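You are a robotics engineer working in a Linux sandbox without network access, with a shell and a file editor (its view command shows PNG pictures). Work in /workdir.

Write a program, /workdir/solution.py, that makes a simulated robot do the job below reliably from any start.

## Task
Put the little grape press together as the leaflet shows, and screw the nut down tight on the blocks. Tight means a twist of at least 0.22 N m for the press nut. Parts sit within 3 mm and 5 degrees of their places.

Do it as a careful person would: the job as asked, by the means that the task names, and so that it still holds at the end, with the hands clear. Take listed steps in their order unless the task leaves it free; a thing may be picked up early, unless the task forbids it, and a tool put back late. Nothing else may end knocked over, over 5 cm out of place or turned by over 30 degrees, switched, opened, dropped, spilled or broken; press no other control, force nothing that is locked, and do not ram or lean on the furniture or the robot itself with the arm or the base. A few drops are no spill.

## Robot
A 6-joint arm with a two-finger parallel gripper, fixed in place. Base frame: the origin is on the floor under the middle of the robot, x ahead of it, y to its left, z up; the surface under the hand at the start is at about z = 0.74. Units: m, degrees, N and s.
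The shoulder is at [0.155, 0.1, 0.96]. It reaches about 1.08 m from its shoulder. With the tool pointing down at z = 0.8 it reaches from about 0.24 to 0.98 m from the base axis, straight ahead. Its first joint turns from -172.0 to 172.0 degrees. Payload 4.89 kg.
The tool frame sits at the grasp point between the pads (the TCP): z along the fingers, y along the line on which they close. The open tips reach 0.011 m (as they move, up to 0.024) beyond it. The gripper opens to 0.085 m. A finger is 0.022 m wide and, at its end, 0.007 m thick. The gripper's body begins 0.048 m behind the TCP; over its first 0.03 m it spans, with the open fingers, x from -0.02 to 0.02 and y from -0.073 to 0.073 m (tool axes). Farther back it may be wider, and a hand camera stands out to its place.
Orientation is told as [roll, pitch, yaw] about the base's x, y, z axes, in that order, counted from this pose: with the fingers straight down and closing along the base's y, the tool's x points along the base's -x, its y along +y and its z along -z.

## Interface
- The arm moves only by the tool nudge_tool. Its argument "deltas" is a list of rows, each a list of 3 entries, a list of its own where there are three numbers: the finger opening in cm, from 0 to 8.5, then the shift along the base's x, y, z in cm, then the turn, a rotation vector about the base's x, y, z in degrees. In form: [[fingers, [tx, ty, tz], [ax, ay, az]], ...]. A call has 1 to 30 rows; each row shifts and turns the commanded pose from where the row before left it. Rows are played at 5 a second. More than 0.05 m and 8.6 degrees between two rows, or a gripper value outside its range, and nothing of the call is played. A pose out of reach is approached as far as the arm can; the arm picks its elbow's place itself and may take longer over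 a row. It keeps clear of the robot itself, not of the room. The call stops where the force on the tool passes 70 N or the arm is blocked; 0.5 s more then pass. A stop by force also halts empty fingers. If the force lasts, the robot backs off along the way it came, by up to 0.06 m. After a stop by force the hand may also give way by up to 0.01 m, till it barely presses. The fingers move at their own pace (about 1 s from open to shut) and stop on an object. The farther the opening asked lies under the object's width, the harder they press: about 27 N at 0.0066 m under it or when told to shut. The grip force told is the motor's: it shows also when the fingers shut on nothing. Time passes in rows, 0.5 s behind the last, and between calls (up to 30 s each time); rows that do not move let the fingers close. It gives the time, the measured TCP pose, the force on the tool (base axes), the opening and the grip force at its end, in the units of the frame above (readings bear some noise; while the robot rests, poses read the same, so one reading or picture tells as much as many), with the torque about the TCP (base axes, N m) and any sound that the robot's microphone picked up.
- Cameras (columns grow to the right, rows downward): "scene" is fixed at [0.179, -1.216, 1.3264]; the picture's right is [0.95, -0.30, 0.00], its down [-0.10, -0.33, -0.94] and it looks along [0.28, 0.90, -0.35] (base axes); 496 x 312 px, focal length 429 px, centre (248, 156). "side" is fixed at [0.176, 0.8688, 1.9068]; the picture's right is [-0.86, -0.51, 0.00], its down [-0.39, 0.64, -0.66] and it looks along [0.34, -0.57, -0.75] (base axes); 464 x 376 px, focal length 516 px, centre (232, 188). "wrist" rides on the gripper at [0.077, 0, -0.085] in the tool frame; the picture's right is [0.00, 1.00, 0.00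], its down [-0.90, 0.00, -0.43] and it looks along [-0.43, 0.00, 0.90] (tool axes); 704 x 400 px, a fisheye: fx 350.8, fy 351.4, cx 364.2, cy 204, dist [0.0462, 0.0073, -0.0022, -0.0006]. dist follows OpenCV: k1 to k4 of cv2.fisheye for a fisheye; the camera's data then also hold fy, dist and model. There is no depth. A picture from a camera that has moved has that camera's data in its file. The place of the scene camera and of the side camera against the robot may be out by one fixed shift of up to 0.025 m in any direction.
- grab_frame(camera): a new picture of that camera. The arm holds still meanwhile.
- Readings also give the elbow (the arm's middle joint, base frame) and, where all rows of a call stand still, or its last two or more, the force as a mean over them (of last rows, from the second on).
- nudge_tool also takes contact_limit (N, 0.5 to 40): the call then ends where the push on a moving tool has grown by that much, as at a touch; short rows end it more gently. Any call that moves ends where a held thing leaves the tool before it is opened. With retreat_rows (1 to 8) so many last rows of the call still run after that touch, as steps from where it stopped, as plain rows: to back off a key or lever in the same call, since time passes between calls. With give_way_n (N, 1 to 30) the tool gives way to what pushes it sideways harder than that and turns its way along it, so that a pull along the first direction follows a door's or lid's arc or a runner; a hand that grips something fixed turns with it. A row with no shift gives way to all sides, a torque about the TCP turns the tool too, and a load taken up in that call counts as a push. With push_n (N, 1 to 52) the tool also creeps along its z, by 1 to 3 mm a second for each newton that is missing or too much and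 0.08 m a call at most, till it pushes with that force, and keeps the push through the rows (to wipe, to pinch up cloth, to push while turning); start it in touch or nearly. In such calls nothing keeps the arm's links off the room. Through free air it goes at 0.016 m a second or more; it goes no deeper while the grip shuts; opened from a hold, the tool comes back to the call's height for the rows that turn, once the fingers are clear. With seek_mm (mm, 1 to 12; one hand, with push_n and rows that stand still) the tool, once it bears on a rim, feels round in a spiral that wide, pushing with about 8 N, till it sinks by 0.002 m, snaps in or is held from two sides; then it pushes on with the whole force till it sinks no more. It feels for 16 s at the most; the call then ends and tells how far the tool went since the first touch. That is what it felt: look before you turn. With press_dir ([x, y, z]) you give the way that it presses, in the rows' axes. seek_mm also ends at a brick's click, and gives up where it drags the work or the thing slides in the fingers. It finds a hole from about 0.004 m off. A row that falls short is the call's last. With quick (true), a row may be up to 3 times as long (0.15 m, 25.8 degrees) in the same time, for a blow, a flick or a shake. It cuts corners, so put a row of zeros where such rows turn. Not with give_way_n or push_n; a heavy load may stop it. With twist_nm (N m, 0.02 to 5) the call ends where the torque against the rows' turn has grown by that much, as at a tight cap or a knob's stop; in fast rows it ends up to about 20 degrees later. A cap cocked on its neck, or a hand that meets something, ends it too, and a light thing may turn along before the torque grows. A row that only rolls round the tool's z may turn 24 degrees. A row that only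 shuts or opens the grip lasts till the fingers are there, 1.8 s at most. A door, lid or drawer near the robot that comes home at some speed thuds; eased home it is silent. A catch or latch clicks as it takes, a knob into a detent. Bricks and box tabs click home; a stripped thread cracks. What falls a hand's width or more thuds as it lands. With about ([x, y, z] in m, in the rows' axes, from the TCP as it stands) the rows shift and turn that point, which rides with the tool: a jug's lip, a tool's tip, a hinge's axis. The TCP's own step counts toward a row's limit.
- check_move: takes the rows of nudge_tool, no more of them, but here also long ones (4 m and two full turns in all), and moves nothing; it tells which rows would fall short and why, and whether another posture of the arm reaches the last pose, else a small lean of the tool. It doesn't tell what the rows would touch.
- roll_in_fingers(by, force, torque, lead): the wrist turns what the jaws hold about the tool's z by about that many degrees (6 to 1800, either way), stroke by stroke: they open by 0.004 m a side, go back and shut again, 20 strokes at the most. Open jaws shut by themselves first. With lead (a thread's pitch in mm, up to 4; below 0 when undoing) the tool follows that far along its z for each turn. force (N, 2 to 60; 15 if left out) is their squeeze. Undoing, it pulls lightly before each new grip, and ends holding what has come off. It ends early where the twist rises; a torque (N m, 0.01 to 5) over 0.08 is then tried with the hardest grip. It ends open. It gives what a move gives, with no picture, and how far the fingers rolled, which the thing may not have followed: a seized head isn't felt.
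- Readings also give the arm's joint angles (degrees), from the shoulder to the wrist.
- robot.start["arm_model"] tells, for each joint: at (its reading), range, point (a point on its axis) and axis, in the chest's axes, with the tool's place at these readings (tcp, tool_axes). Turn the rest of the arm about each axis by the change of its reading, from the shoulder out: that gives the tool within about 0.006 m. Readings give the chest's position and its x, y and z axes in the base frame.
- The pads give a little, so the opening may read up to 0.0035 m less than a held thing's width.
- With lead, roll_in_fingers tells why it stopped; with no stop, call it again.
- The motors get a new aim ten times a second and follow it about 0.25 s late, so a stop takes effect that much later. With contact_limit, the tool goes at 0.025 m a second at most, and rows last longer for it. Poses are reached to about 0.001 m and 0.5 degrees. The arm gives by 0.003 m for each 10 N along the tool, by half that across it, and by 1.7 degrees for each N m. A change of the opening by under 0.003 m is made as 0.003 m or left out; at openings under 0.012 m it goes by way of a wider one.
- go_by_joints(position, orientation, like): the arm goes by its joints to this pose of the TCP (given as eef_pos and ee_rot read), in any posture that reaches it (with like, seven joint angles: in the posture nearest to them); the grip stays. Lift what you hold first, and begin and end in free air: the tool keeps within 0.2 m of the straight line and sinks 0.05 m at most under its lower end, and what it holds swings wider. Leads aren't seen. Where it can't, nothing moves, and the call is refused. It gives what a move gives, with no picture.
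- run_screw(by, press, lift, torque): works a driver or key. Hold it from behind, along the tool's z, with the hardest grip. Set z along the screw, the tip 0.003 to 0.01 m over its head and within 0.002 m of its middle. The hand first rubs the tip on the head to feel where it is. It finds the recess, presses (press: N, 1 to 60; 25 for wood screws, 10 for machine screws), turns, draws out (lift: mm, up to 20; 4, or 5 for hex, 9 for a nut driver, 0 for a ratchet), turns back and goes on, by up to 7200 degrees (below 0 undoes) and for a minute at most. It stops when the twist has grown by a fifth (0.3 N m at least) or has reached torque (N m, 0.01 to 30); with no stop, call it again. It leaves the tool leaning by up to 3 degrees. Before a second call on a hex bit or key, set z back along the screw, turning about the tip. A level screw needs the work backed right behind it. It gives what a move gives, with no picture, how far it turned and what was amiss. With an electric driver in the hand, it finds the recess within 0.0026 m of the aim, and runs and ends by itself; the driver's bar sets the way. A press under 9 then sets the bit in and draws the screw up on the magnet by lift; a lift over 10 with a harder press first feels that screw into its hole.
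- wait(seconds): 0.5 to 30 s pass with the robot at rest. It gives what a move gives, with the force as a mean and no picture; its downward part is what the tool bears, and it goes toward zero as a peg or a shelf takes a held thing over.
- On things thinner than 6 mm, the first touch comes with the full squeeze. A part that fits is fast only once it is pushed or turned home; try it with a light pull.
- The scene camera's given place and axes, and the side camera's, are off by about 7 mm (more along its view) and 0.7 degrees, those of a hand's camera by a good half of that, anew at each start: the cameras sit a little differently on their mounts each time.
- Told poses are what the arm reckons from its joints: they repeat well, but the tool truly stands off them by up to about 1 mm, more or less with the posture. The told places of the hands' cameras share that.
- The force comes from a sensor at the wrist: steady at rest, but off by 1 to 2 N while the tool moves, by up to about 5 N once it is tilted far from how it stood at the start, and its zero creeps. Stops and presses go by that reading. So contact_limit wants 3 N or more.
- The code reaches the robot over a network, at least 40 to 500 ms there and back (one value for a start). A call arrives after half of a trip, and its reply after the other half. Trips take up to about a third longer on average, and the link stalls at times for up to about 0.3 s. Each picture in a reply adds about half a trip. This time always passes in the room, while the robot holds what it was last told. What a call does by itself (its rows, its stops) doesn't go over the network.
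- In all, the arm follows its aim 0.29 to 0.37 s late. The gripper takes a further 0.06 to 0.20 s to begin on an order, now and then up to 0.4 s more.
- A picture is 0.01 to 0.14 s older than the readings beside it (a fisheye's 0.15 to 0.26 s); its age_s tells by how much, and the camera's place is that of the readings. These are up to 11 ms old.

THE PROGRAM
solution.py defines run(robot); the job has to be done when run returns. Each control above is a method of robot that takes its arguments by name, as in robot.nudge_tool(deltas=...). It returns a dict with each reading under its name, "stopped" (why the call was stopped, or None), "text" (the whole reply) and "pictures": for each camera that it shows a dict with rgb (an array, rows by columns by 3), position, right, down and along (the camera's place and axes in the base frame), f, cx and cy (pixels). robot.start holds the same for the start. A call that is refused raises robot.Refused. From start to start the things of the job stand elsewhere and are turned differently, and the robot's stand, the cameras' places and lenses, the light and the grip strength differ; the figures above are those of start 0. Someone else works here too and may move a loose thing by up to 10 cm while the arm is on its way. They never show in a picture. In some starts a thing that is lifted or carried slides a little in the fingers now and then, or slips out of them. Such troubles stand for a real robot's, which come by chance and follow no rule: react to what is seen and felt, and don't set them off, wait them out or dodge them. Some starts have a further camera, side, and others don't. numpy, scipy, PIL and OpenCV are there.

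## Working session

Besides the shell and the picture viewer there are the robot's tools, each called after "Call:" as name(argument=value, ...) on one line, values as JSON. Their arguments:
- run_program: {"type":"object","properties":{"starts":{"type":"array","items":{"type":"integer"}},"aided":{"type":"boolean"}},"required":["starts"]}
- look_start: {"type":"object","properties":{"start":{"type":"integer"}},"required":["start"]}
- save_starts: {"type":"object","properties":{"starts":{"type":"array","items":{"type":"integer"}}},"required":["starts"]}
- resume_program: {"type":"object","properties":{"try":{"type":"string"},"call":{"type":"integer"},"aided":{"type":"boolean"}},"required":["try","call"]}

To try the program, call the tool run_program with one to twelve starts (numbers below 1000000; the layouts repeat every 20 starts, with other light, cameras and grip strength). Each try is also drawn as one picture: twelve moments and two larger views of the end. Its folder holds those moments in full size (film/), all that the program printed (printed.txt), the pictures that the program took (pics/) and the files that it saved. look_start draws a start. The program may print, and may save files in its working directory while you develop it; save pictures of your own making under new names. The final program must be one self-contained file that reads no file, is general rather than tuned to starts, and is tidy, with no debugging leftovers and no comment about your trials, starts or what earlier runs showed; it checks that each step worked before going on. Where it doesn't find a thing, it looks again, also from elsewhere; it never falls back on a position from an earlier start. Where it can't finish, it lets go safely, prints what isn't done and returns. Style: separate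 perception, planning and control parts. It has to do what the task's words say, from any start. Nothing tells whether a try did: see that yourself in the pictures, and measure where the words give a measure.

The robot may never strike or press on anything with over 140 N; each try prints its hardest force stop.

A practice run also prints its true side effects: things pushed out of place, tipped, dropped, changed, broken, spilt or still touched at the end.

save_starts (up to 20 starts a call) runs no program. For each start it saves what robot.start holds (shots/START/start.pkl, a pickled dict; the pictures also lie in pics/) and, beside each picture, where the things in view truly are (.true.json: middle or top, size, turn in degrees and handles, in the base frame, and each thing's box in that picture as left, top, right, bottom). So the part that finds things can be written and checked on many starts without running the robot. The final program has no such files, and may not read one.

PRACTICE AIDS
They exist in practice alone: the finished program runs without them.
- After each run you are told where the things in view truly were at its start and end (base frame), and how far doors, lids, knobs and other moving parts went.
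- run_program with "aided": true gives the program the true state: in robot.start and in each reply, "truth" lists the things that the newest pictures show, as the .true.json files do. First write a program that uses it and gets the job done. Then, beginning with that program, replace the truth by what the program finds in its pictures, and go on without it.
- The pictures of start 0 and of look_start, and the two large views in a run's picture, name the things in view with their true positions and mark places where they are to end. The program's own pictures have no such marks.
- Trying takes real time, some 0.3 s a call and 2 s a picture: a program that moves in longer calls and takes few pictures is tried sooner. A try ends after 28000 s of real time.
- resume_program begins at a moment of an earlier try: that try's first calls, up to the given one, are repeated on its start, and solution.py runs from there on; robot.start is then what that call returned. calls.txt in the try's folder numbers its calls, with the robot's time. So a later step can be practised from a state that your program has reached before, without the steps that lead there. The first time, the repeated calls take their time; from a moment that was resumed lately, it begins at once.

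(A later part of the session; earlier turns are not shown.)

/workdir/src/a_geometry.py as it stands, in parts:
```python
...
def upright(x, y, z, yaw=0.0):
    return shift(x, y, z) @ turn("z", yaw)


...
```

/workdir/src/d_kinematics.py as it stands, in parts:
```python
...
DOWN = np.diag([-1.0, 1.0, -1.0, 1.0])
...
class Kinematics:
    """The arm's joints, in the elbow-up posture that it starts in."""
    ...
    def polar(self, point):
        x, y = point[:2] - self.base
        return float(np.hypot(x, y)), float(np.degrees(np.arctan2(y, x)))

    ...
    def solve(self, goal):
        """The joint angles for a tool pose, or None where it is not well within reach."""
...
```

```bash
cd /workdir && for f in build load replay resume slips t_log o_detect mont; do echo "--- $f"; cat dev/$f.py; done; cat tmp/t_nut3.py; ls runs; ls runs/012_start3 | head -20
```

```text
--- build
"""build.py [tail.py ...]: concatenate the sources, and optional development tails, into solution.py"""
import glob,sys
s=''.join(open(f).read() for f in sorted(glob.glob('/workdir/src/[a-z]_*.py')))
for f in sys.argv[1:]: s+='\n\n'+open(f).read()
open('/workdir/solution.py','w').write(s); compile(s,'solution.py','exec'); print(len(s.splitlines()),'lines')
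--- load
import glob,sys,pickle,json,time
sys.path.insert(0,'/workdir/dev')
from mont import mont
for _f in sorted(glob.glob('/workdir/src/[a-y]_*.py')): exec(compile(open(_f).read(),_f,'exec'))
def gathered(i):
    f=glob.glob(f'/workdir/runs/00[79]_start{i}/gather.pkl')[0]; out,tr=pickle.load(open(f,'rb')); o=Optics(); V={}
    for p in out:
        p['rgb']=cv2.imdecode(p['rgb'],1); V.setdefault(p['tag'],[]).append(View(p,o,p['opening']))
    T={}
    for t in tr:
        pose=upright(*t['centre'][:2],.74,t['yaw'])
        if t['name']=='grape press': T.setdefault(PRESS,[]).append(pose@shift(0,.013))
        if t['name']=='half board': T.setdefault(BOARD,[]).append(pose@shift(0,-.031))
        if t['name']=='notched block': T.setdefault(BLOCK,[]).append(pose)
        if t['name']=='oak stave': T.setdefault(STAVE,[]).append(pose@shift(0,0,.008))
    if i==17: V['press']=V['press'][1:]
    return V,T,o
GATH=(0,1,4,5,6,10,12,17,18)
def overlay(v,things,others=(),sc=1,col=(0,255,0),im=None):
    if im is None: im=cv2.resize(v.rgb[:,:,::-1],None,fx=sc,fy=sc,interpolation=cv2.INTER_CUBIC)
    for th in things:
        P=apply(th.pose,th.shape.edges(apply(inverse(th.pose),v.eye))[0]); d=np.linalg.norm(P-v.eye,axis=1)
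        ok=cast(list(things)+list(others),v.eye,(P-v.eye)/d[:,None],-.0007)[0]>d
        for p in v.project(P[ok]):
            x,y=np.round((p+.5)*sc-.5).astype(int)
            if 0<=x<im.shape[1] and 0<=y<im.shape[0]:
                im[y,x]=col
                if sc>=2: im[y:y+2,x:x+2]=col
    return im
--- replay
"""replay(run_dir, upto): runs the current sources on a recorded try; returns the Assembly and what was measured"""
exec(open('/workdir/dev/load.py').read())
import traceback
def err(pose):
    v=untwist(pose); return '['+' '.join('%.1f'%x for x in v[:3]*1e3)+' | '+' '.join('%.1f'%x for x in np.degrees(v[3:]))+']'
class End(BaseException): pass
class Replay:
    Refused=RuntimeError
    def __init__(s,d,upto=10**9):
        s.start,s.calls=pickle.load(open(f'/workdir/runs/{d}/rec.pkl','rb')); s.n=0; s.upto=upto
    def __getattr__(s,name):
        def call(**kw):
            if s.n>=min(s.upto,len(s.calls)) or s.calls[s.n][0]!=name: raise End()
            rep=dict(s.calls[s.n][2]); s.n+=1
            rep['pictures']={k:dict(p,rgb=cv2.imdecode(p['rgb'],1)) for k,p in rep['pictures'].items()}
            return rep
        return call
VERB=[False]; R=[None]; MEAS=[]
def note(*a):
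    f=lambda x: '%.4g'%x if isinstance(x,(float,np.floating)) else str(np.round(x,4).tolist()) if isinstance(x,np.ndarray) else str(x)
    if VERB[0] is not False and R[0].n>=VERB[0]: print(R[0].n,*map(f,a))
_measure=measure
def measure(views,thing,others,*a,**k):
    r=_measure(views,thing,others,*a,**k); MEAS.append((R[0].n if R[0] else 0,views,Thing(thing.shape,thing.pose),[Thing(o.shape,o.pose) for o in others],Thing(r[0].shape,r[0].pose),r[1],a,k)); return r
def replay(d,upto=10**9,verbose=False):
    R[0]=Replay(d,upto); VERB[0]=verbose; A=Assembly(R[0])
    try: A.work()
    except End: pass
    except Exception: print(traceback.format_exc()[-600:])
    return A
def picture(d,n,cam='wrist'):
    return cv2.imdecode(pickle.load(open(f'/workdir/runs/{d}/rec.pkl','rb'))[1][n-1][2]['pictures'][cam]['rgb'],1)[:,:,::-1]
def show(ns,sc=2,box=None,cols=2,out='/workdir/tmp/v.png'):
    ims=[]
    for n in ns:
        im=None
        for m in MEAS:
            if m[0]==n: im=overlay(m[1][0],[m[4]],m[3]+m[1][0].hand,sc,(0,255,0) if im is None else (255,255,0),im)
        if box: im=im[box[1]*sc:box[3]*sc,box[0]*sc:box[2]*sc]
        im=im.copy(); cv2.putText(im,str(n),(5,20),0,.7,(255,0,0),2); ims.append(im)
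    cv2.imwrite(out,mont(ims,cols))
--- resume
"""resume.py RUN CALL: writes tmp/t_resume.py with the program's state after that call of a recorded try"""
import sys,pickle,numpy as np
def plain(x):
    if isinstance(x,dict): return {k:plain(v) for k,v in x.items()}
    if isinstance(x,(list,)): return [plain(v) for v in x]
    if isinstance(x,tuple): return tuple(plain(v) for v in x)
    return x.tolist() if isinstance(x,(np.ndarray,np.generic)) else x
def write(snap,start):
    snap=dict(snap,start={k:start[k] for k in ('arm_model','chest position','chest axes','eef_pos','ee_rot')})
    open('/workdir/tmp/t_resume.py','w').write('_RESUME='+repr(plain(snap))+'\n')
if __name__=='__main__':
    d,n=sys.argv[1],int(sys.argv[2]); snaps,res=pickle.load(open(f'/workdir/runs/{d}/snap.pkl','rb'))
    write(snaps[n],res['start'] if res else pickle.load(open(f'/workdir/runs/{d}/rec.pkl','rb'))[0])
--- slips
import sys,pickle,numpy as np
for d in sys.argv[1:]:
    st,calls=pickle.load(open(f'/workdir/runs/{d}/rec.pkl','rb')); print('==',d)
    prev=st; shut=None; n=0
    for i,(name,kw,r) in enumerate(calls):
        if name=='nudge_tool' and 'eef_pos' in r:
            op=kw['deltas'][0][0]
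            if op==0 and shut is None: shut=(i+1,r['time_s'],np.array(r['eef_pos']),r['gripper_width'],r['grasp_force']); n+=1
            if op>0: shut=None
            snd=[l for l in r['text'].splitlines() if 'sound' in l or 'thud' in l]
            if shut and (r['stopped'] and 'left the tool' in r['stopped'] or (r['gripper_width']<shut[3]-0.002 and prev['gripper_width']>shut[3]-.002 and i+1>shut[0])) or snd:
                print(i+1,'pick#',n,'shut at',shut and shut[0],shut and round(shut[3],4),shut and shut[4],'dt %.1f'%(r['time_s']-shut[1]) if shut else '', 'moved',np.round((np.array(r['eef_pos'])-shut[2])*1e3) if shut else '','w',r['gripper_width'],(r['stopped'] or '')[:45],'rows',len(kw['deltas']),snd)
            prev=r
--- t_log
import pickle, time, traceback
def err(pose):
    v=untwist(pose); return '['+' '.join('%.1f'%x for x in v[:3]*1e3)+' | '+' '.join('%.1f'%x for x in np.degrees(v[3:]))+']'
_LOG=[]; _CALLS=[]; _SNAP=[]; _A=[None]; _RESUME=None
SHAPES={s.name:s for s in (BLOCK,BOARD,STAVE,RACK,HOOP,FULL_RACK,NUT,PRESS,LEAFLET)}
def note(*a):
    f=lambda x: '%.4g'%x if isinstance(x,(float,np.floating)) else str(np.round(x,4).tolist()) if isinstance(x,np.ndarray) else str(x)
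    _LOG.append('%3d '%len(_CALLS)+' '.join(map(f,a)))
def _pack(x):
    if isinstance(x,Thing): return ('T',x.shape.name,x.pose.tolist())
    if isinstance(x,Shape): return ('S',x.name)
    if isinstance(x,list): return [_pack(y) for y in x]
    if isinstance(x,np.ndarray): return ('A',x.tolist())
    return x
def _unpack(x):
    if isinstance(x,list): return [_unpack(y) for y in x]
    if isinstance(x,tuple) and x[0]=='T': return Thing(SHAPES[x[1]],x[2])
    if isinstance(x,tuple) and x[0]=='S': return SHAPES[x[1]]
    if isinstance(x,tuple) and x[0]=='A': return np.array(x[1])
    return x
def snapshot(A):
    return dict(bench={k:_pack(v) for k,v in vars(A.bench).items()},offset=A.arm.optics.offset.tolist(),grey=A.arm.optics.grey.tolist(),asked=float(A.arm.asked_opening))
def restore(A,s):
    for k,v in s['bench'].items(): setattr(A.bench,k,_unpack(v))
    A.arm.optics.offset=np.array(s['offset']); A.arm.optics.grey=np.array(s['grey'],np.float32); A.arm.asked_opening=s['asked']
class Recorder:
    def __init__(s,r): s._r=r; s.start=r.start; s.Refused=getattr(r,'Refused',Exception)
    def __getattr__(s,name):
        def call(**kw):
            _SNAP.append(snapshot(_A[0]))
            rep=getattr(s._r,name)(**kw); keep=dict(rep)
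            keep['pictures']={k:dict(p,rgb=cv2.imencode('.png',np.asarray(p['rgb']))[1]) for k,p in (rep.get('pictures') or {}).items()}
            _CALLS.append((name,kw,keep))
            if rep.get('stopped') and not {'contact_limit','twist_nm','seek_mm'}&set(kw) or 'heard' in rep.get('text',''): note('!!',name,(rep.get('stopped') or '')[:60],[l for l in rep['text'].splitlines() if 'heard' in l])
            return rep
        return call
_init=Assembly.__init__
def _new_init(self,robot):
    if _RESUME: robot.start=dict(_RESUME['start'],**{k:v for k,v in robot.start.items() if k!='arm_model'})
    _init(self,robot); _A[0]=self
    if _RESUME: self.kinematics.__init__(_RESUME['start']); restore(self,_RESUME)
Assembly.__init__=_new_init
_run=run
def run(robot):
    t=time.process_time(); rec=Recorder(robot)
    try: _run(rec)
    except Exception: _LOG.append(traceback.format_exc()); print(_LOG[-1][-400:])
    finally:
        note('cpu',time.process_time()-t); _SNAP.append(snapshot(_A[0]))
        open('log.txt','w').write('\n'.join(_LOG)+'\n'); pickle.dump((rec.start,_CALLS),open('rec.pkl','wb')); pickle.dump((_SNAP,_RESUME),open('snap.pkl','wb'))
--- o_detect
exec(open('/workdir/dev/load.py').read())
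ims=[]
for i in map(int,sys.argv[1:]):
    V,T,o=gathered(i); t0=time.time(); c=T[PRESS][0][:3,3]+(.03,-.04,0)
    learn_grey(V['press'],c)
    P2=(find_press(V['press'][1],c),0); sc=0; e0=gap(P2[0].pose,T[PRESS][0])
    P,sup=calibrate(V['press'],P2[0]); d=untwist(inverse(T[PRESS][0])@P.pose)
    print(i,'grey',o.grey.round(2),'press',round(sc,2),np.round(e0,3),round(P2[1],2),round(sup,2),(d[:3]*1e3).round(1),np.degrees(d[5]).round(1),'off',(untwist(o.offset)[:3]*1e3).round(1),np.degrees(untwist(o.offset)[3:]).round(2),round(time.time()-t0,1))
    c=P.pose[:3,3]; S=V['survey']+V['press']; t0=time.time()
    L=find_leaflet(S,c,np.degrees(np.arctan2(c[1],c[0]-.06))); t1=time.time()
    F=[]
    for want in([FULL_RACK],[HOOP],[NUT],[BLOCK]*4+[BOARD]*2):
        M=[m for sh in set(want) for m in find_outlines(S,Thing(sh,shift(0,0,c[2])),c,.72,2*len(want)+3,F+[P,L])]
        F+=pick_distinct(M,want,F+[P,L])
    for f in F:
        if f.shape in T:
            k=min(T[f.shape],key=lambda p:gap(p,f.pose)[0]); print('  ',f.shape.name[:5],round(gap(k,f.pose)[0]*1e3,1),round(wrap(yaw_of(k)-yaw_of(f.pose),180 if f.shape is BLOCK else 360)),end=';')
    print('  n',len(F),round(t1-t0,1),round(time.time()-t1,1))
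    pickle.dump((o.offset,o.grey,P.pose,L.pose,[(f.shape.name,f.pose) for f in F]),open(f'/workdir/tmp/det{i}.pkl','wb'))
    v=best_views(V['survey'],c+(0,0,0),.2,1)[0]; im=overlay(v,F+[P]); 
    for p in v.project(apply(L.pose,LEAFLET.skin(.02))):
        cv2.circle(im,tuple(map(int,p)),1,(255,0,0))
    ims.append(im)
cv2.imwrite('/workdir/tmp/v.png',mont(ims,3,.8,cv2.INTER_AREA))
--- mont
import cv2, numpy as np, sys
def mont(ims, cols, scale=1.0, interp=cv2.INTER_CUBIC):
    ims=[cv2.resize(i,None,fx=scale,fy=scale,interpolation=interp) if scale!=1 else i for i in ims]
    h=max(i.shape[0] for i in ims); w=max(i.shape[1] for i in ims)
    rows=(len(ims)+cols-1)//cols
    M=np.zeros((rows*h,cols*w,3),np.uint8)
    for k,i in enumerate(ims):
        r,c=divmod(k,cols); M[r*h:r*h+i.shape[0],c*w:c*w+i.shape[1]]=i
    return M
if __name__=='__main__':
    out,cols,scale=sys.argv[1],int(sys.argv[2]),float(sys.argv[3])
    ims=[]
    for f in sys.argv[4:]:
        i=cv2.imread(f); cv2.putText(i,f[-28:],(3,12),0,0.4,(0,255,255),1); ims.append(i)
    cv2.imwrite(out,mont(ims,cols,scale,cv2.INTER_CUBIC if scale>1 else cv2.INTER_AREA))
def _work(self):
    arm,bench=self.arm,self.bench
    def state(tag): note(tag,'%.1f'%arm.reading['joint angles'][-1],arm.reading['wrist_force'],arm.reading['torque'],arm.opening,(arm.reading['stopped'] or '')[:50])
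    P=bench.press.pose
    def see():
        v=arm.look(); h=lean_and_heading(v.tool)[1]
        r=max((measure([v],Thing(NUT,upright(*P[:2,3],P[2,3]+.1453,h+a)),[],freedom(1,1,1,0,0,6)) for a in (20,48)),key=lambda r:r[1])
        pr,s=measure([v],Thing(PRESS,P),[r[0],Thing(HOOP,P@shift(0,0,.1295))]+[Thing(STAVE,P@k@shift(0,0,.045)) for k in SLOTS],freedom(1,1,.3,0,0,2))
        note('   nut',r[1],err(inverse(P)@r[0].pose),'tool %.1f'%wrap(h-yaw_of(P)),s,err(inverse(P)@pr.pose),'off',err(inverse(v.tool)@r[0].pose))
    arm.set_fingers(mm(40)); state('open')
    up=raised(arm.aim,mm(28)); h=lean_and_heading(arm.aim)[1]
    arm.follow(arm.rows(arm.aim,up,mm(15))+[up@turn('z',-20*j) for j in range(1,9)])
    at=upright(*P[:2,3],P[2,3]+mm(145+15)+tip_reach(.04),h+160)@DOWN
    arm.move(raised(at,mm(5)),at,pace=mm(8),settle=1); state('down'); see()
    arm.follow([arm.aim@turn('z',5*j) for j in range(1,8)]); state('near')
    for k in range(44):
        arm.follow([arm.aim@turn('z',4)]); state('more')
        if k%8==7: see()
        if abs(arm.reading['torque'][2])>1.5 or arm.reading['joint angles'][-1]>165 or 'heard' in arm.reading['text']: break
    see()
    arm.follow([arm.aim@turn('z',-5*j) for j in range(1,5)]); state('back'); see()
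    arm.move(raised(arm.aim,mm(60)))
Assembly.work=_work
002_start0
003_start3
004_start3
005_start3
006_start17
007_start0
007_start17
008_start17
009_start1
009_start10
009_start12
009_start18
009_start4
009_start5
009_start6
010_start3
011_start3
012_start0
012_start1
012_start3
012_start6
013_start3
014_start3
015_start3
016_start3
calls.txt
film
film.png
log.txt
pics
printed.txt
rec.pkl
solution.py
```

View /workdir/start0/pics/000_side.png

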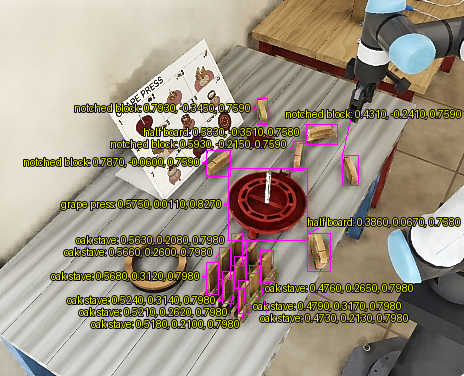

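```bash
cd /workdir && head -c 5000 runs/012_start3/log.txt; echo; tail -n 12 runs/012_start3/log.txt; tail -3 runs/012_start3/calls.txt | cut -c1-300; cat runs/012_start3/printed.txt | head; python3 -c "
import cv2
i=cv2.imread('runs/016_start3/film.png'); print(i.shape); s=1300/max(i.shape[:2]); cv2.imwrite('tmp/v.png',cv2.resize(i,None,fx=s,fy=s,interpolation=cv2.INTER_AREA))"
```

```text
 34 calibrated 0.93 [0.7288, 0.0201, 0.7398] 3.428 [-0.0045, -0.0015, -0.0019, -0.0004, 0.0015, 0.0007]
 34 rack 0.7667 [0.5049, 0.2331, 0.7397] 86.95 ['hoop', 'nut', 'half board', 'half board', 'block', 'block', 'block', 'block']
 34 plan half board 5.062 [-20.0 28.0 24.0 | -23.5 -0.0 178.5]
 36 pick half board 0.8239 0.9967 [0.6 0.1 -0.1 | 0.0 0.0 -2.6]
 38   down [0.3 -0.2 -0.3 | 0.1 0.1 0.1] None
 39   shut 0.0179 32.7 [0.1, -0.2, 0.5]
 42   wide 0.7079 [-0.2 -0.1 1.8 | 0.0 2.2 -0.1]
 42   sight 0.65 [-0.4 -0.1 0.3 | 0.0 -0.1 -0.1] 0.959 [0.2 0.1 0.3 | 0.0 0.0 0.1]
 44   wide 0.7114 [-0.2 -0.1 1.7 | 0.0 1.9 -0.0]
 44   sight 0.645 [-0.4 -0.2 0.4 | 0.0 -0.1 -0.1] 0.9417 [-0.1 -0.5 0.2 | 0.0 0.0 -0.1]
 44   above [-0.6 -0.6 24.2 | 0.0 -0.2 0.2]
 45   touch [-0.1 -0.6 8.4 | 0.0 -0.1 -0.1] stopped in row 14: the force on the tool changed by as much as was asked; the commanded pose now lies on the row's line, as far along as the tool got [0.0, -0.2, 0.1]
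 46 !! nudge_tool stopped in row 3: it sank and bears again, or is held from two sides; the commanded pose is now the measured one []
 46   seek [0.5 -0.0 -0.7 | 0.2 -0.2 0.3] stopped in row 3: it sank and bears again, or is held from two sides; the commanded pose is now the measured one [-0.2, -0.2, 0.9] stopped in row 3: it sank and bears again, or is held from two sides; the commanded pose is now the measured one
 47   wide 0.7512 [0.7 -0.1 0.9 | 0.0 0.2 -0.0]
 47   sight 0.7015 [-0.4 -0.2 0.4 | 0.1 -0.1 -0.1] 0.8586 [-0.0 0.0 -0.0 | 0.0 0.0 0.1]
 47   seated [-0.2 -0.2 -0.9 | 0.1 -0.2 0.1]
 49 plan half board 5.095 [20.0 28.0 24.0 | 0.0 15.0 0.0]
 51 pick half board 0.8345 0.9976 [0.2 0.5 -0.1 | 0.0 0.0 4.8]
 53   down [-0.3 -0.1 0.5 | -0.1 0.1 -0.1] None
 54   shut 0.0179 32.8 [-0.4, -0.4, 0.4]
 58   wide 0.7327 [0.5 -0.1 -0.0 | 0.0 -0.4 -0.1]
 58   sight 0.7129 [0.5 -0.1 -0.3 | 0.0 -0.1 -0.1] 0.933 [-0.3 0.2 -0.4 | 0.0 0.0 -0.0]
 60   wide 0.8515 [0.2 -0.1 -0.1 | 0.0 -0.4 -0.0]
 60   sight 0.8564 [0.7 -0.2 -0.3 | 0.0 -0.2 -0.1] 0.9352 [0.1 0.1 -0.0 | 0.0 0.0 -0.0]
 60   above [0.3 -0.2 25.1 | 0.0 -0.2 -0.2]
 61   touch [-0.7 -0.2 0.1 | -0.2 0.1 -0.0] None [-0.9, -0.2, 3.2]
 62   wide 0.6782 [0.1 -0.0 -0.3 | -0.0 -0.1 0.0]
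 62   sight 0.6733 [0.8 -0.2 -0.2 | 0.0 -0.2 -0.1] 0.8636 [-0.1 -0.1 0.1 | 0.0 0.0 0.0]
 62   seated [-0.4 0.2 -0.2 | -0.1 0.2 -0.2]
 64 plan block 1.842 [-20.0 0.0 16.0 | -23.5 -0.0 178.5]
 66 pick block 0.8168 0.9995 [-0.8 0.2 0.1 | 0.0 0.0 -4.3]
 68   down [0.1 0.1 -0.0 | -0.0 0.2 0.1] None
 69   shut 0.0179 32.7 [-0.3, -0.4, 0.7]
 72   wide 0.616 [-0.3 -0.1 -0.3 | -0.0 -0.5 -0.1]
 72   sight 0.616 [-0.3 -0.1 0.1 | -0.0 -0.2 -0.1] 0.9413 [0.1 -0.1 0.5 | 0.0 0.0 -0.0]
 74   wide 0.72 [-0.0 -0.1 -0.3 | -0.0 -0.2 -0.0]
 74   sight 0.72 [-0.3 -0.2 -0.1 | -0.0 -0.2 -0.1] 0.9109 [-0.1 0.2 -0.1 | 0.0 0.0 0.0]
 74   above [-0.1 -0.7 12.1 | -0.1 -0.2 -0.3]
 75   touch [-0.2 -0.5 -0.3 | -0.1 -0.1 -0.1] None [-0.5, -0.2, 3.0]
 76   wide 0.736 [0.0 -0.0 -0.2 | -0.0 -0.1 -0.0]
 76   sight 0.72 [-0.3 -0.3 -0.2 | -0.1 -0.2 -0.1] 0.8924 [0.1 -0.2 -0.1 | 0.0 0.0 -0.0]
 76   seated [0.0 -0.5 -0.3 | -0.1 -0.1 -0.2]
 78 plan block 2.45 [20.0 0.0 16.0 | 0.0 15.0 0.0]
 80 pick block 0.8634 0.9925 [-1.1 0.8 -0.0 | 0.0 0.0 -1.7]
 82   down [-0.4 -0.6 0.1 | 0.2 -0.1 0.2] None
 83   shut 0.0179 32 [0.0, -0.1, 0.6]
 86   wide 0.6129 [0.8 -0.0 -0.1 | -0.0 -0.1 -0.0]
 86   sight 0.5403 [0.7 -0.1 0.2 | -0.0 0.0 -0.0] 0.9547 [-0.1 0.3 -0.1 | 0.0 0.0 0.0]
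 88   wide 0.7339 [0.5 -0.1 -0.4 | -0.0 -0.2 -0.0]
 88   sight 0.6935 [1.1 -0.1 0.1 | -0.0 -0.0 -0.0] 0.9309 [0.2 0.2 0.1 | 0.0 0.0 0.0]
 88   above [0.4 0.2 11.6 | 0.3 -0.3 -0.1]
 89   touch [-0.3 0.3 -0.5 | -0.1 0.2 0.0] None [0.0, 0.2, 3.4]
 90   wide 0.7419 [0.1 -0.1 -0.2 | -0.0 -0.1 -0.0]
 90   sight 0.7339 [1.2 -0.2 0.0 | -0.1 -0.0 -0.0] 0.9004 [0.1 -0.2 -0.3 | 0.0 0.0 -0.0]
 90   seated [0.3 0.1 -0.2 | 0.0 0.1 -0.1]
 92 plan block 1.74 [-20.0 0.0 16.0 | -23.5 -0.0 178.5]
 95 pick block 0.8351 0.9981 [-0.3 1.1 0.1 | 0.0 0.0 -4.5]
 97   down [0.2 0.1 0.3 | 0.0 0.2 -0.1] None
 98   shut 0.0179 32.9 [-0.7, -0.8, 0.4]
101   wide 0.664 [0.2 -0.1 -0.1 | -0.0 -0.2 -0.1]
101   sight 0.736 [-0.1 -0.2 -0.1 | -0.0 -0.2 -0.1] 0.942 [-0.2 0.1 -0.3 | 0.0 0.0 -0.0]
103   wide 0.768 [0.2 -0.1 -0.2 | -0.0 0.6 -0.1]
103   sight 0.768 [-0.1 -0.3 -0.2 | -0.1 -0.2 -0.1] 0.9496 [0.0 -0.2 -0.2 | 0.0 0.0 -0.0]
103   above [0.1 -0.8 11.4 | -0.1 0.0 -0.1]
104   touch [-0.1 -0.1 0.2 | 0.0 0.0 0.1] stopped in row 10: the force on the tool changed by as much as was asked; the commanded pose now lies on the row's line, as far along as the tool got [-0.2, 0.1, 1.2]
105   wide 0.76 [0.2 -0.0 -0.1 | -0.0 0.7 -0.0]
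105   sight 0.712 [-0.0 -0.3 -0.2 | -0.1 -0.2 -0.1] 0.9571 [0.1 0.1 -0.1 | 0.0 0.0 0.0]
105   seated [-0.3 -0.5 -0.0 | -0.1 -0.0 -0.1]
107 plan block 2.01 [20.0 0.0 16.0 | 0.0 15.0 0.0]
109 pick block 0.8691 0.9448 [0.6 -0.8 -0.0 | 0.0 0.0 -5.0]
111   down [-0.1 0.2 -0.2 | -0.2 -0.0 0.1] None
112   shut 0.0179 33.1 [-0.2, 0.5, 0
258   down [0.6 0.0 0.0 | 0.1 -0.1 -0.1] None
259   shut 0.016 32.9 [0.4, 0.4, 0.8]
262   wide 0.8257 [0.6 0.5 -0.9 | -0.5 -0.4 0.8]
262   sight 0.8355 [0.8 0.3 -0.6 | -0.4 -0.2 0.3] 0.951 [-0.3 0.3 -0.1 | 0.0 0.0 0.0]
264   wide 0.8224 [0.0 0.1 -0.3 | -0.1 -0.0 0.0]
264   sight 0.8191 [0.8 0.3 -0.9 | -0.5 -0.2 0.4] 0.933 [0.0 0.0 -0.0 | 0.0 0.0 -0.0]
264   above [0.2 0.3 20.3 | -0.0 -0.2 -0.5]
265   touch [0.3 0.5 0.8 | -0.1 -0.2 -0.3] stopped in row 16: the force on the tool changed by as much as was asked; the commanded pose now lies on the row's line, as far along as the tool got [-0.2, 0.6, -1.4]
266   wide 0.8582 [0.0 0.1 -0.3 | -0.2 0.0 0.0]
266   sight 0.8618 [0.8 0.3 -1.1 | -0.7 -0.2 0.4] 0.907 [0.1 -0.2 0.0 | 0.0 0.0 -0.1]
266   seated [0.7 0.9 0.8 | 0.1 -0.3 -0.4]
268 cpu 52.55
266 550.0 s grab_frame
267 551.5 s nudge_tool
268 553.0 s nudge_tool
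(1000, 1280, 3)
```

View /workdir/tmp/v.png

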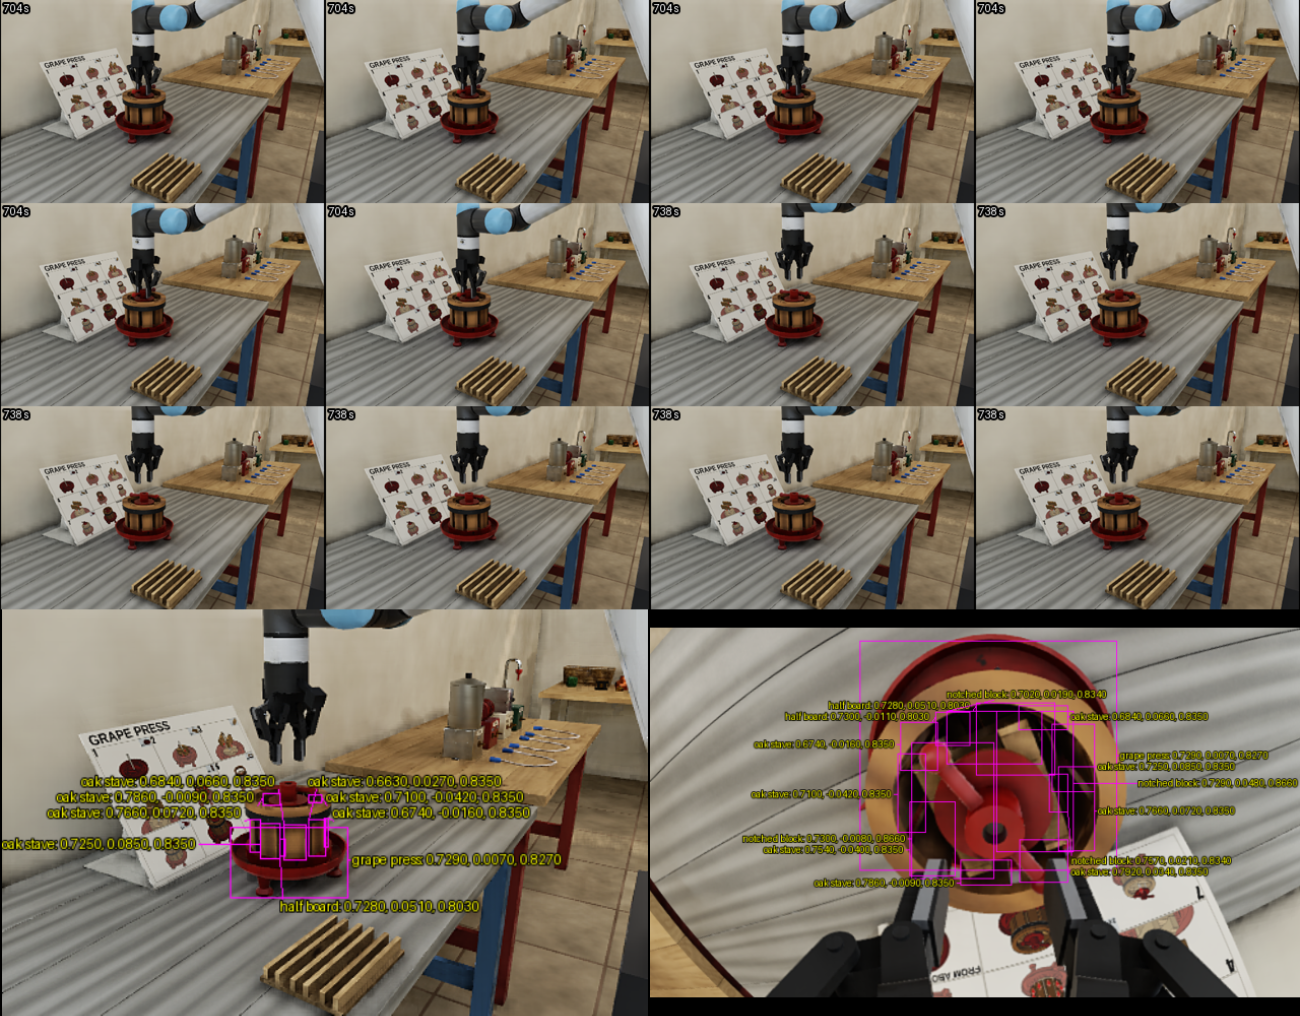

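```bash
cd /workdir && cat > tmp/q.py <<'E'
exec(open('/workdir/dev/load.py').read())
st=pickle.load(open('shots/0/start.pkl','rb')); K=Kinematics(st)
print(st['arm_model']['range']); print(K.points.round(3)); print(K.axes.round(2)); print(K.home[:3,3], K.start)
import json
for i in range(20):
    st=pickle.load(open(f'shots/{i}/start.pkl','rb')); K=Kinematics(st); T={}
    for f in glob.glob(f'shots/{i}/pics/*.true.json'):
        j=json.load(open(f)); j=j if isinstance(j,list) else j.get('things',j)
        for t in j: T[(t['name'],tuple(np.round(t.get('centre',t.get('middle',[0,0,0])),2)))]=t
    out={}
    for (n,c),t in T.items(): out.setdefault(n,[]).append(K.polar(np.array(c)))
    print(i,len(st['pictures']),{n[-5:]:(round(min(p[0] for p in v),2),round(max(p[0] for p in v),2),round(min(p[1] for p in v)),round(max(p[1] for p in v))) for n,v in out.items()})
t=time.time()
for k in range(100): K.solve(upright(.6,.1,.8,k)@DOWN)
print((time.time()-t)*10,'ms per solve')
E
python3 tmp/q.py; python3 - <<'E'
import pickle
st,calls=pickle.load(open('/workdir/runs/012_start0/rec.pkl','rb'))
for n,(name,kw,r) in enumerate(calls):
    if r.get('stopped') and 'left' in r['stopped']: print(n,r['text'][:900]); print(r.keys()); break
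E
```

```text
[[-170.0, 170.0], [-95.0, 112.0], [0.0, 0.0], [2.0, 164.0], [-66.0, 273.0], [-170.0, 170.0], [-175.0, 175.0]]
[[ 0.06  -0.     0.96 ]
 [ 0.155  0.1    0.96 ]
 [-0.017  0.083  1.37 ]
 [ 0.263 -0.183  1.301]
 [ 0.35  -0.091  1.301]
 [ 0.423 -0.16   1.201]]
[[ 0.    0.    1.  ]
 [ 0.69  0.72  0.  ]
 [ 0.69  0.72  0.  ]
 [-0.69 -0.72  0.  ]
 [-0.72  0.69  0.  ]
 [-0.    0.   -1.  ]]
[ 0.4226 -0.16    1.0595] [-43.57 -15.42 115.44 100.01  90.01 -43.59]
0 3 {'press': (0.51, 0.51, 1, 1), 'board': (0.34, 0.63, -34, 12), 'block': (0.44, 0.81, -33, -5), 'stave': (0.46, 0.6, 23, 37)}
1 3 {'press': (0.42, 0.42, 7, 7), 'board': (0.45, 0.66, -21, -3), 'block': (0.5, 0.72, -39, 3), 'stave': (0.46, 0.58, 28, 43)}
2 3 {'press': (0.73, 0.73, -56, -56), 'board': (0.66, 0.94, -88, -78), 'block': (0.55, 0.9, -91, -55), 'stave': (0.55, 0.68, -39, -26)}
3 3 {'press': (0.67, 0.67, 1, 1), 'board': (0.51, 0.62, -44, -24), 'block': (0.4, 0.8, -37, -3), 'stave': (0.44, 0.56, 20, 36)}
4 3 {'press': (0.73, 0.73, -60, -60), 'board': (0.6, 0.8, -92, -79), 'block': (0.67, 0.99, -90, -76), 'stave': (0.58, 0.69, -45, -34)}
5 3 {'press': (0.65, 0.65, 40, 40), 'board': (0.64, 0.68, 4, 18), 'block': (0.76, 0.97, 11, 34), 'stave': (0.59, 0.72, 58, 70)}
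6 3 {'press': (0.74, 0.74, -6, -6), 'board': (0.55, 0.73, -23, -8), 'block': (0.6, 0.84, -40, -19), 'stave': (0.6, 0.7, 12, 23)}
7 3 {'press': (0.67, 0.67, -3, -3), 'board': (0.63, 0.69, -41, -33), 'block': (0.59, 0.87, -36, -5), 'stave': (0.54, 0.69, 13, 25)}
8 3 {'press': (0.67, 0.67, -15, -15), 'board': (0.44, 0.6, -43, -12), 'block': (0.51, 0.8, -51, -31), 'stave': (0.43, 0.56, 9, 25)}
9 3 {'press': (0.82, 0.82, 49, 49), 'board': (0.7, 0.79, 15, 24), 'block': (0.62, 0.82, 16, 43), 'stave': (0.7, 0.81, 67, 77)}
10 3 {'press': (0.59, 0.59, 5, 5), 'board': (0.56, 0.63, -42, -16), 'block': (0.66, 0.78, -34, -16), 'stave': (0.62, 0.74, 27, 38)}
11 3 {'press': (0.62, 0.62, 2, 2), 'board': (0.62, 0.84, -28, -24), 'block': (0.49, 0.76, -39, -14), 'stave': (0.51, 0.64, 22, 36)}
12 3 {'press': (0.63, 0.63, 46, 46), 'board': (0.59, 0.84, 25, 39), 'block': (0.64, 0.71, 8, 27), 'stave': (0.52, 0.65, 62, 75)}
13 3 {'press': (0.54, 0.54, 1, 1), 'board': (0.61, 0.62, -42, -17), 'block': (0.44, 0.76, -37, -11), 'stave': (0.5, 0.64, 19, 33)}
14 3 {'press': (0.77, 0.77, -2, -2), 'board': (0.57, 0.75, -39, -14), 'block': (0.63, 0.9, -33, -21), 'stave': (0.68, 0.78, 14, 23)}
15 3 {'press': (0.68, 0.68, 0, 0), 'board': (0.61, 0.68, -43, -22), 'block': (0.69, 0.87, -29, -12), 'stave': (0.63, 0.76, 19, 29)}
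16 3 {'press': (0.74, 0.74, -5, -5), 'board': (0.63, 0.71, -35, -25), 'block': (0.51, 0.79, -39, -16), 'stave': (0.53, 0.65, 10, 23)}
17 3 {'press': (0.67, 0.67, -58, -58), 'board': (0.48, 0.76, -88, -63), 'block': (0.51, 0.9, -96, -74), 'stave': (0.45, 0.57, -39, -24)}
18 3 {'press': (0.59, 0.59, -7, -7), 'board': (0.57, 0.67, -46, -36), 'block': (0.47, 0.8, -28, -18), 'stave': (0.48, 0.58, 13, 26)}
19 3 {'press': (0.65, 0.65, -4, -4), 'board': (0.61, 0.73, -35, -19), 'block': (0.77, 0.9, -37, -15), 'stave': (0.64, 0.74, 14, 23)}
0.5926632881164551 ms per solve
71 time_s: 164.3
eef_pos: [0.4491, -0.2609, 0.9663]
ee_rot: [-0.2, 15.0, -50.6]
wrist_force: [0.1, -0.6, -0.2]
torque: [0.09, 0.02, -0.03]
gripper_width: 0.0
grasp_force: 20.8
joint angles: [-50.4, 7.5, 0.0, 105.9, 98.3, 90.1, 0.2]
elbow: [0.101, -0.038, 1.3811]
joints allow a turn about the tool's z of: [170.0, -170.0]
chest position: [0.0002, -0.0001, 0.9599]
chest axes: [[1.0, 0.0, 0.0], [0.0, 1.0, 0.0], [0.0, 0.0, 1.0]]
stopped in row 7: the held thing left the tool; the commanded pose is now the measured one
dict_keys(['stopped', 'text', 'time_s', 'eef_pos', 'ee_rot', 'wrist_force', 'torque', 'gripper_width', 'grasp_force', 'joint angles', 'elbow', "joints allow a turn about the tool's z of", 'chest position', 'chest axes', 'stopped in row 7', 'truth', 'pictures'])
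```

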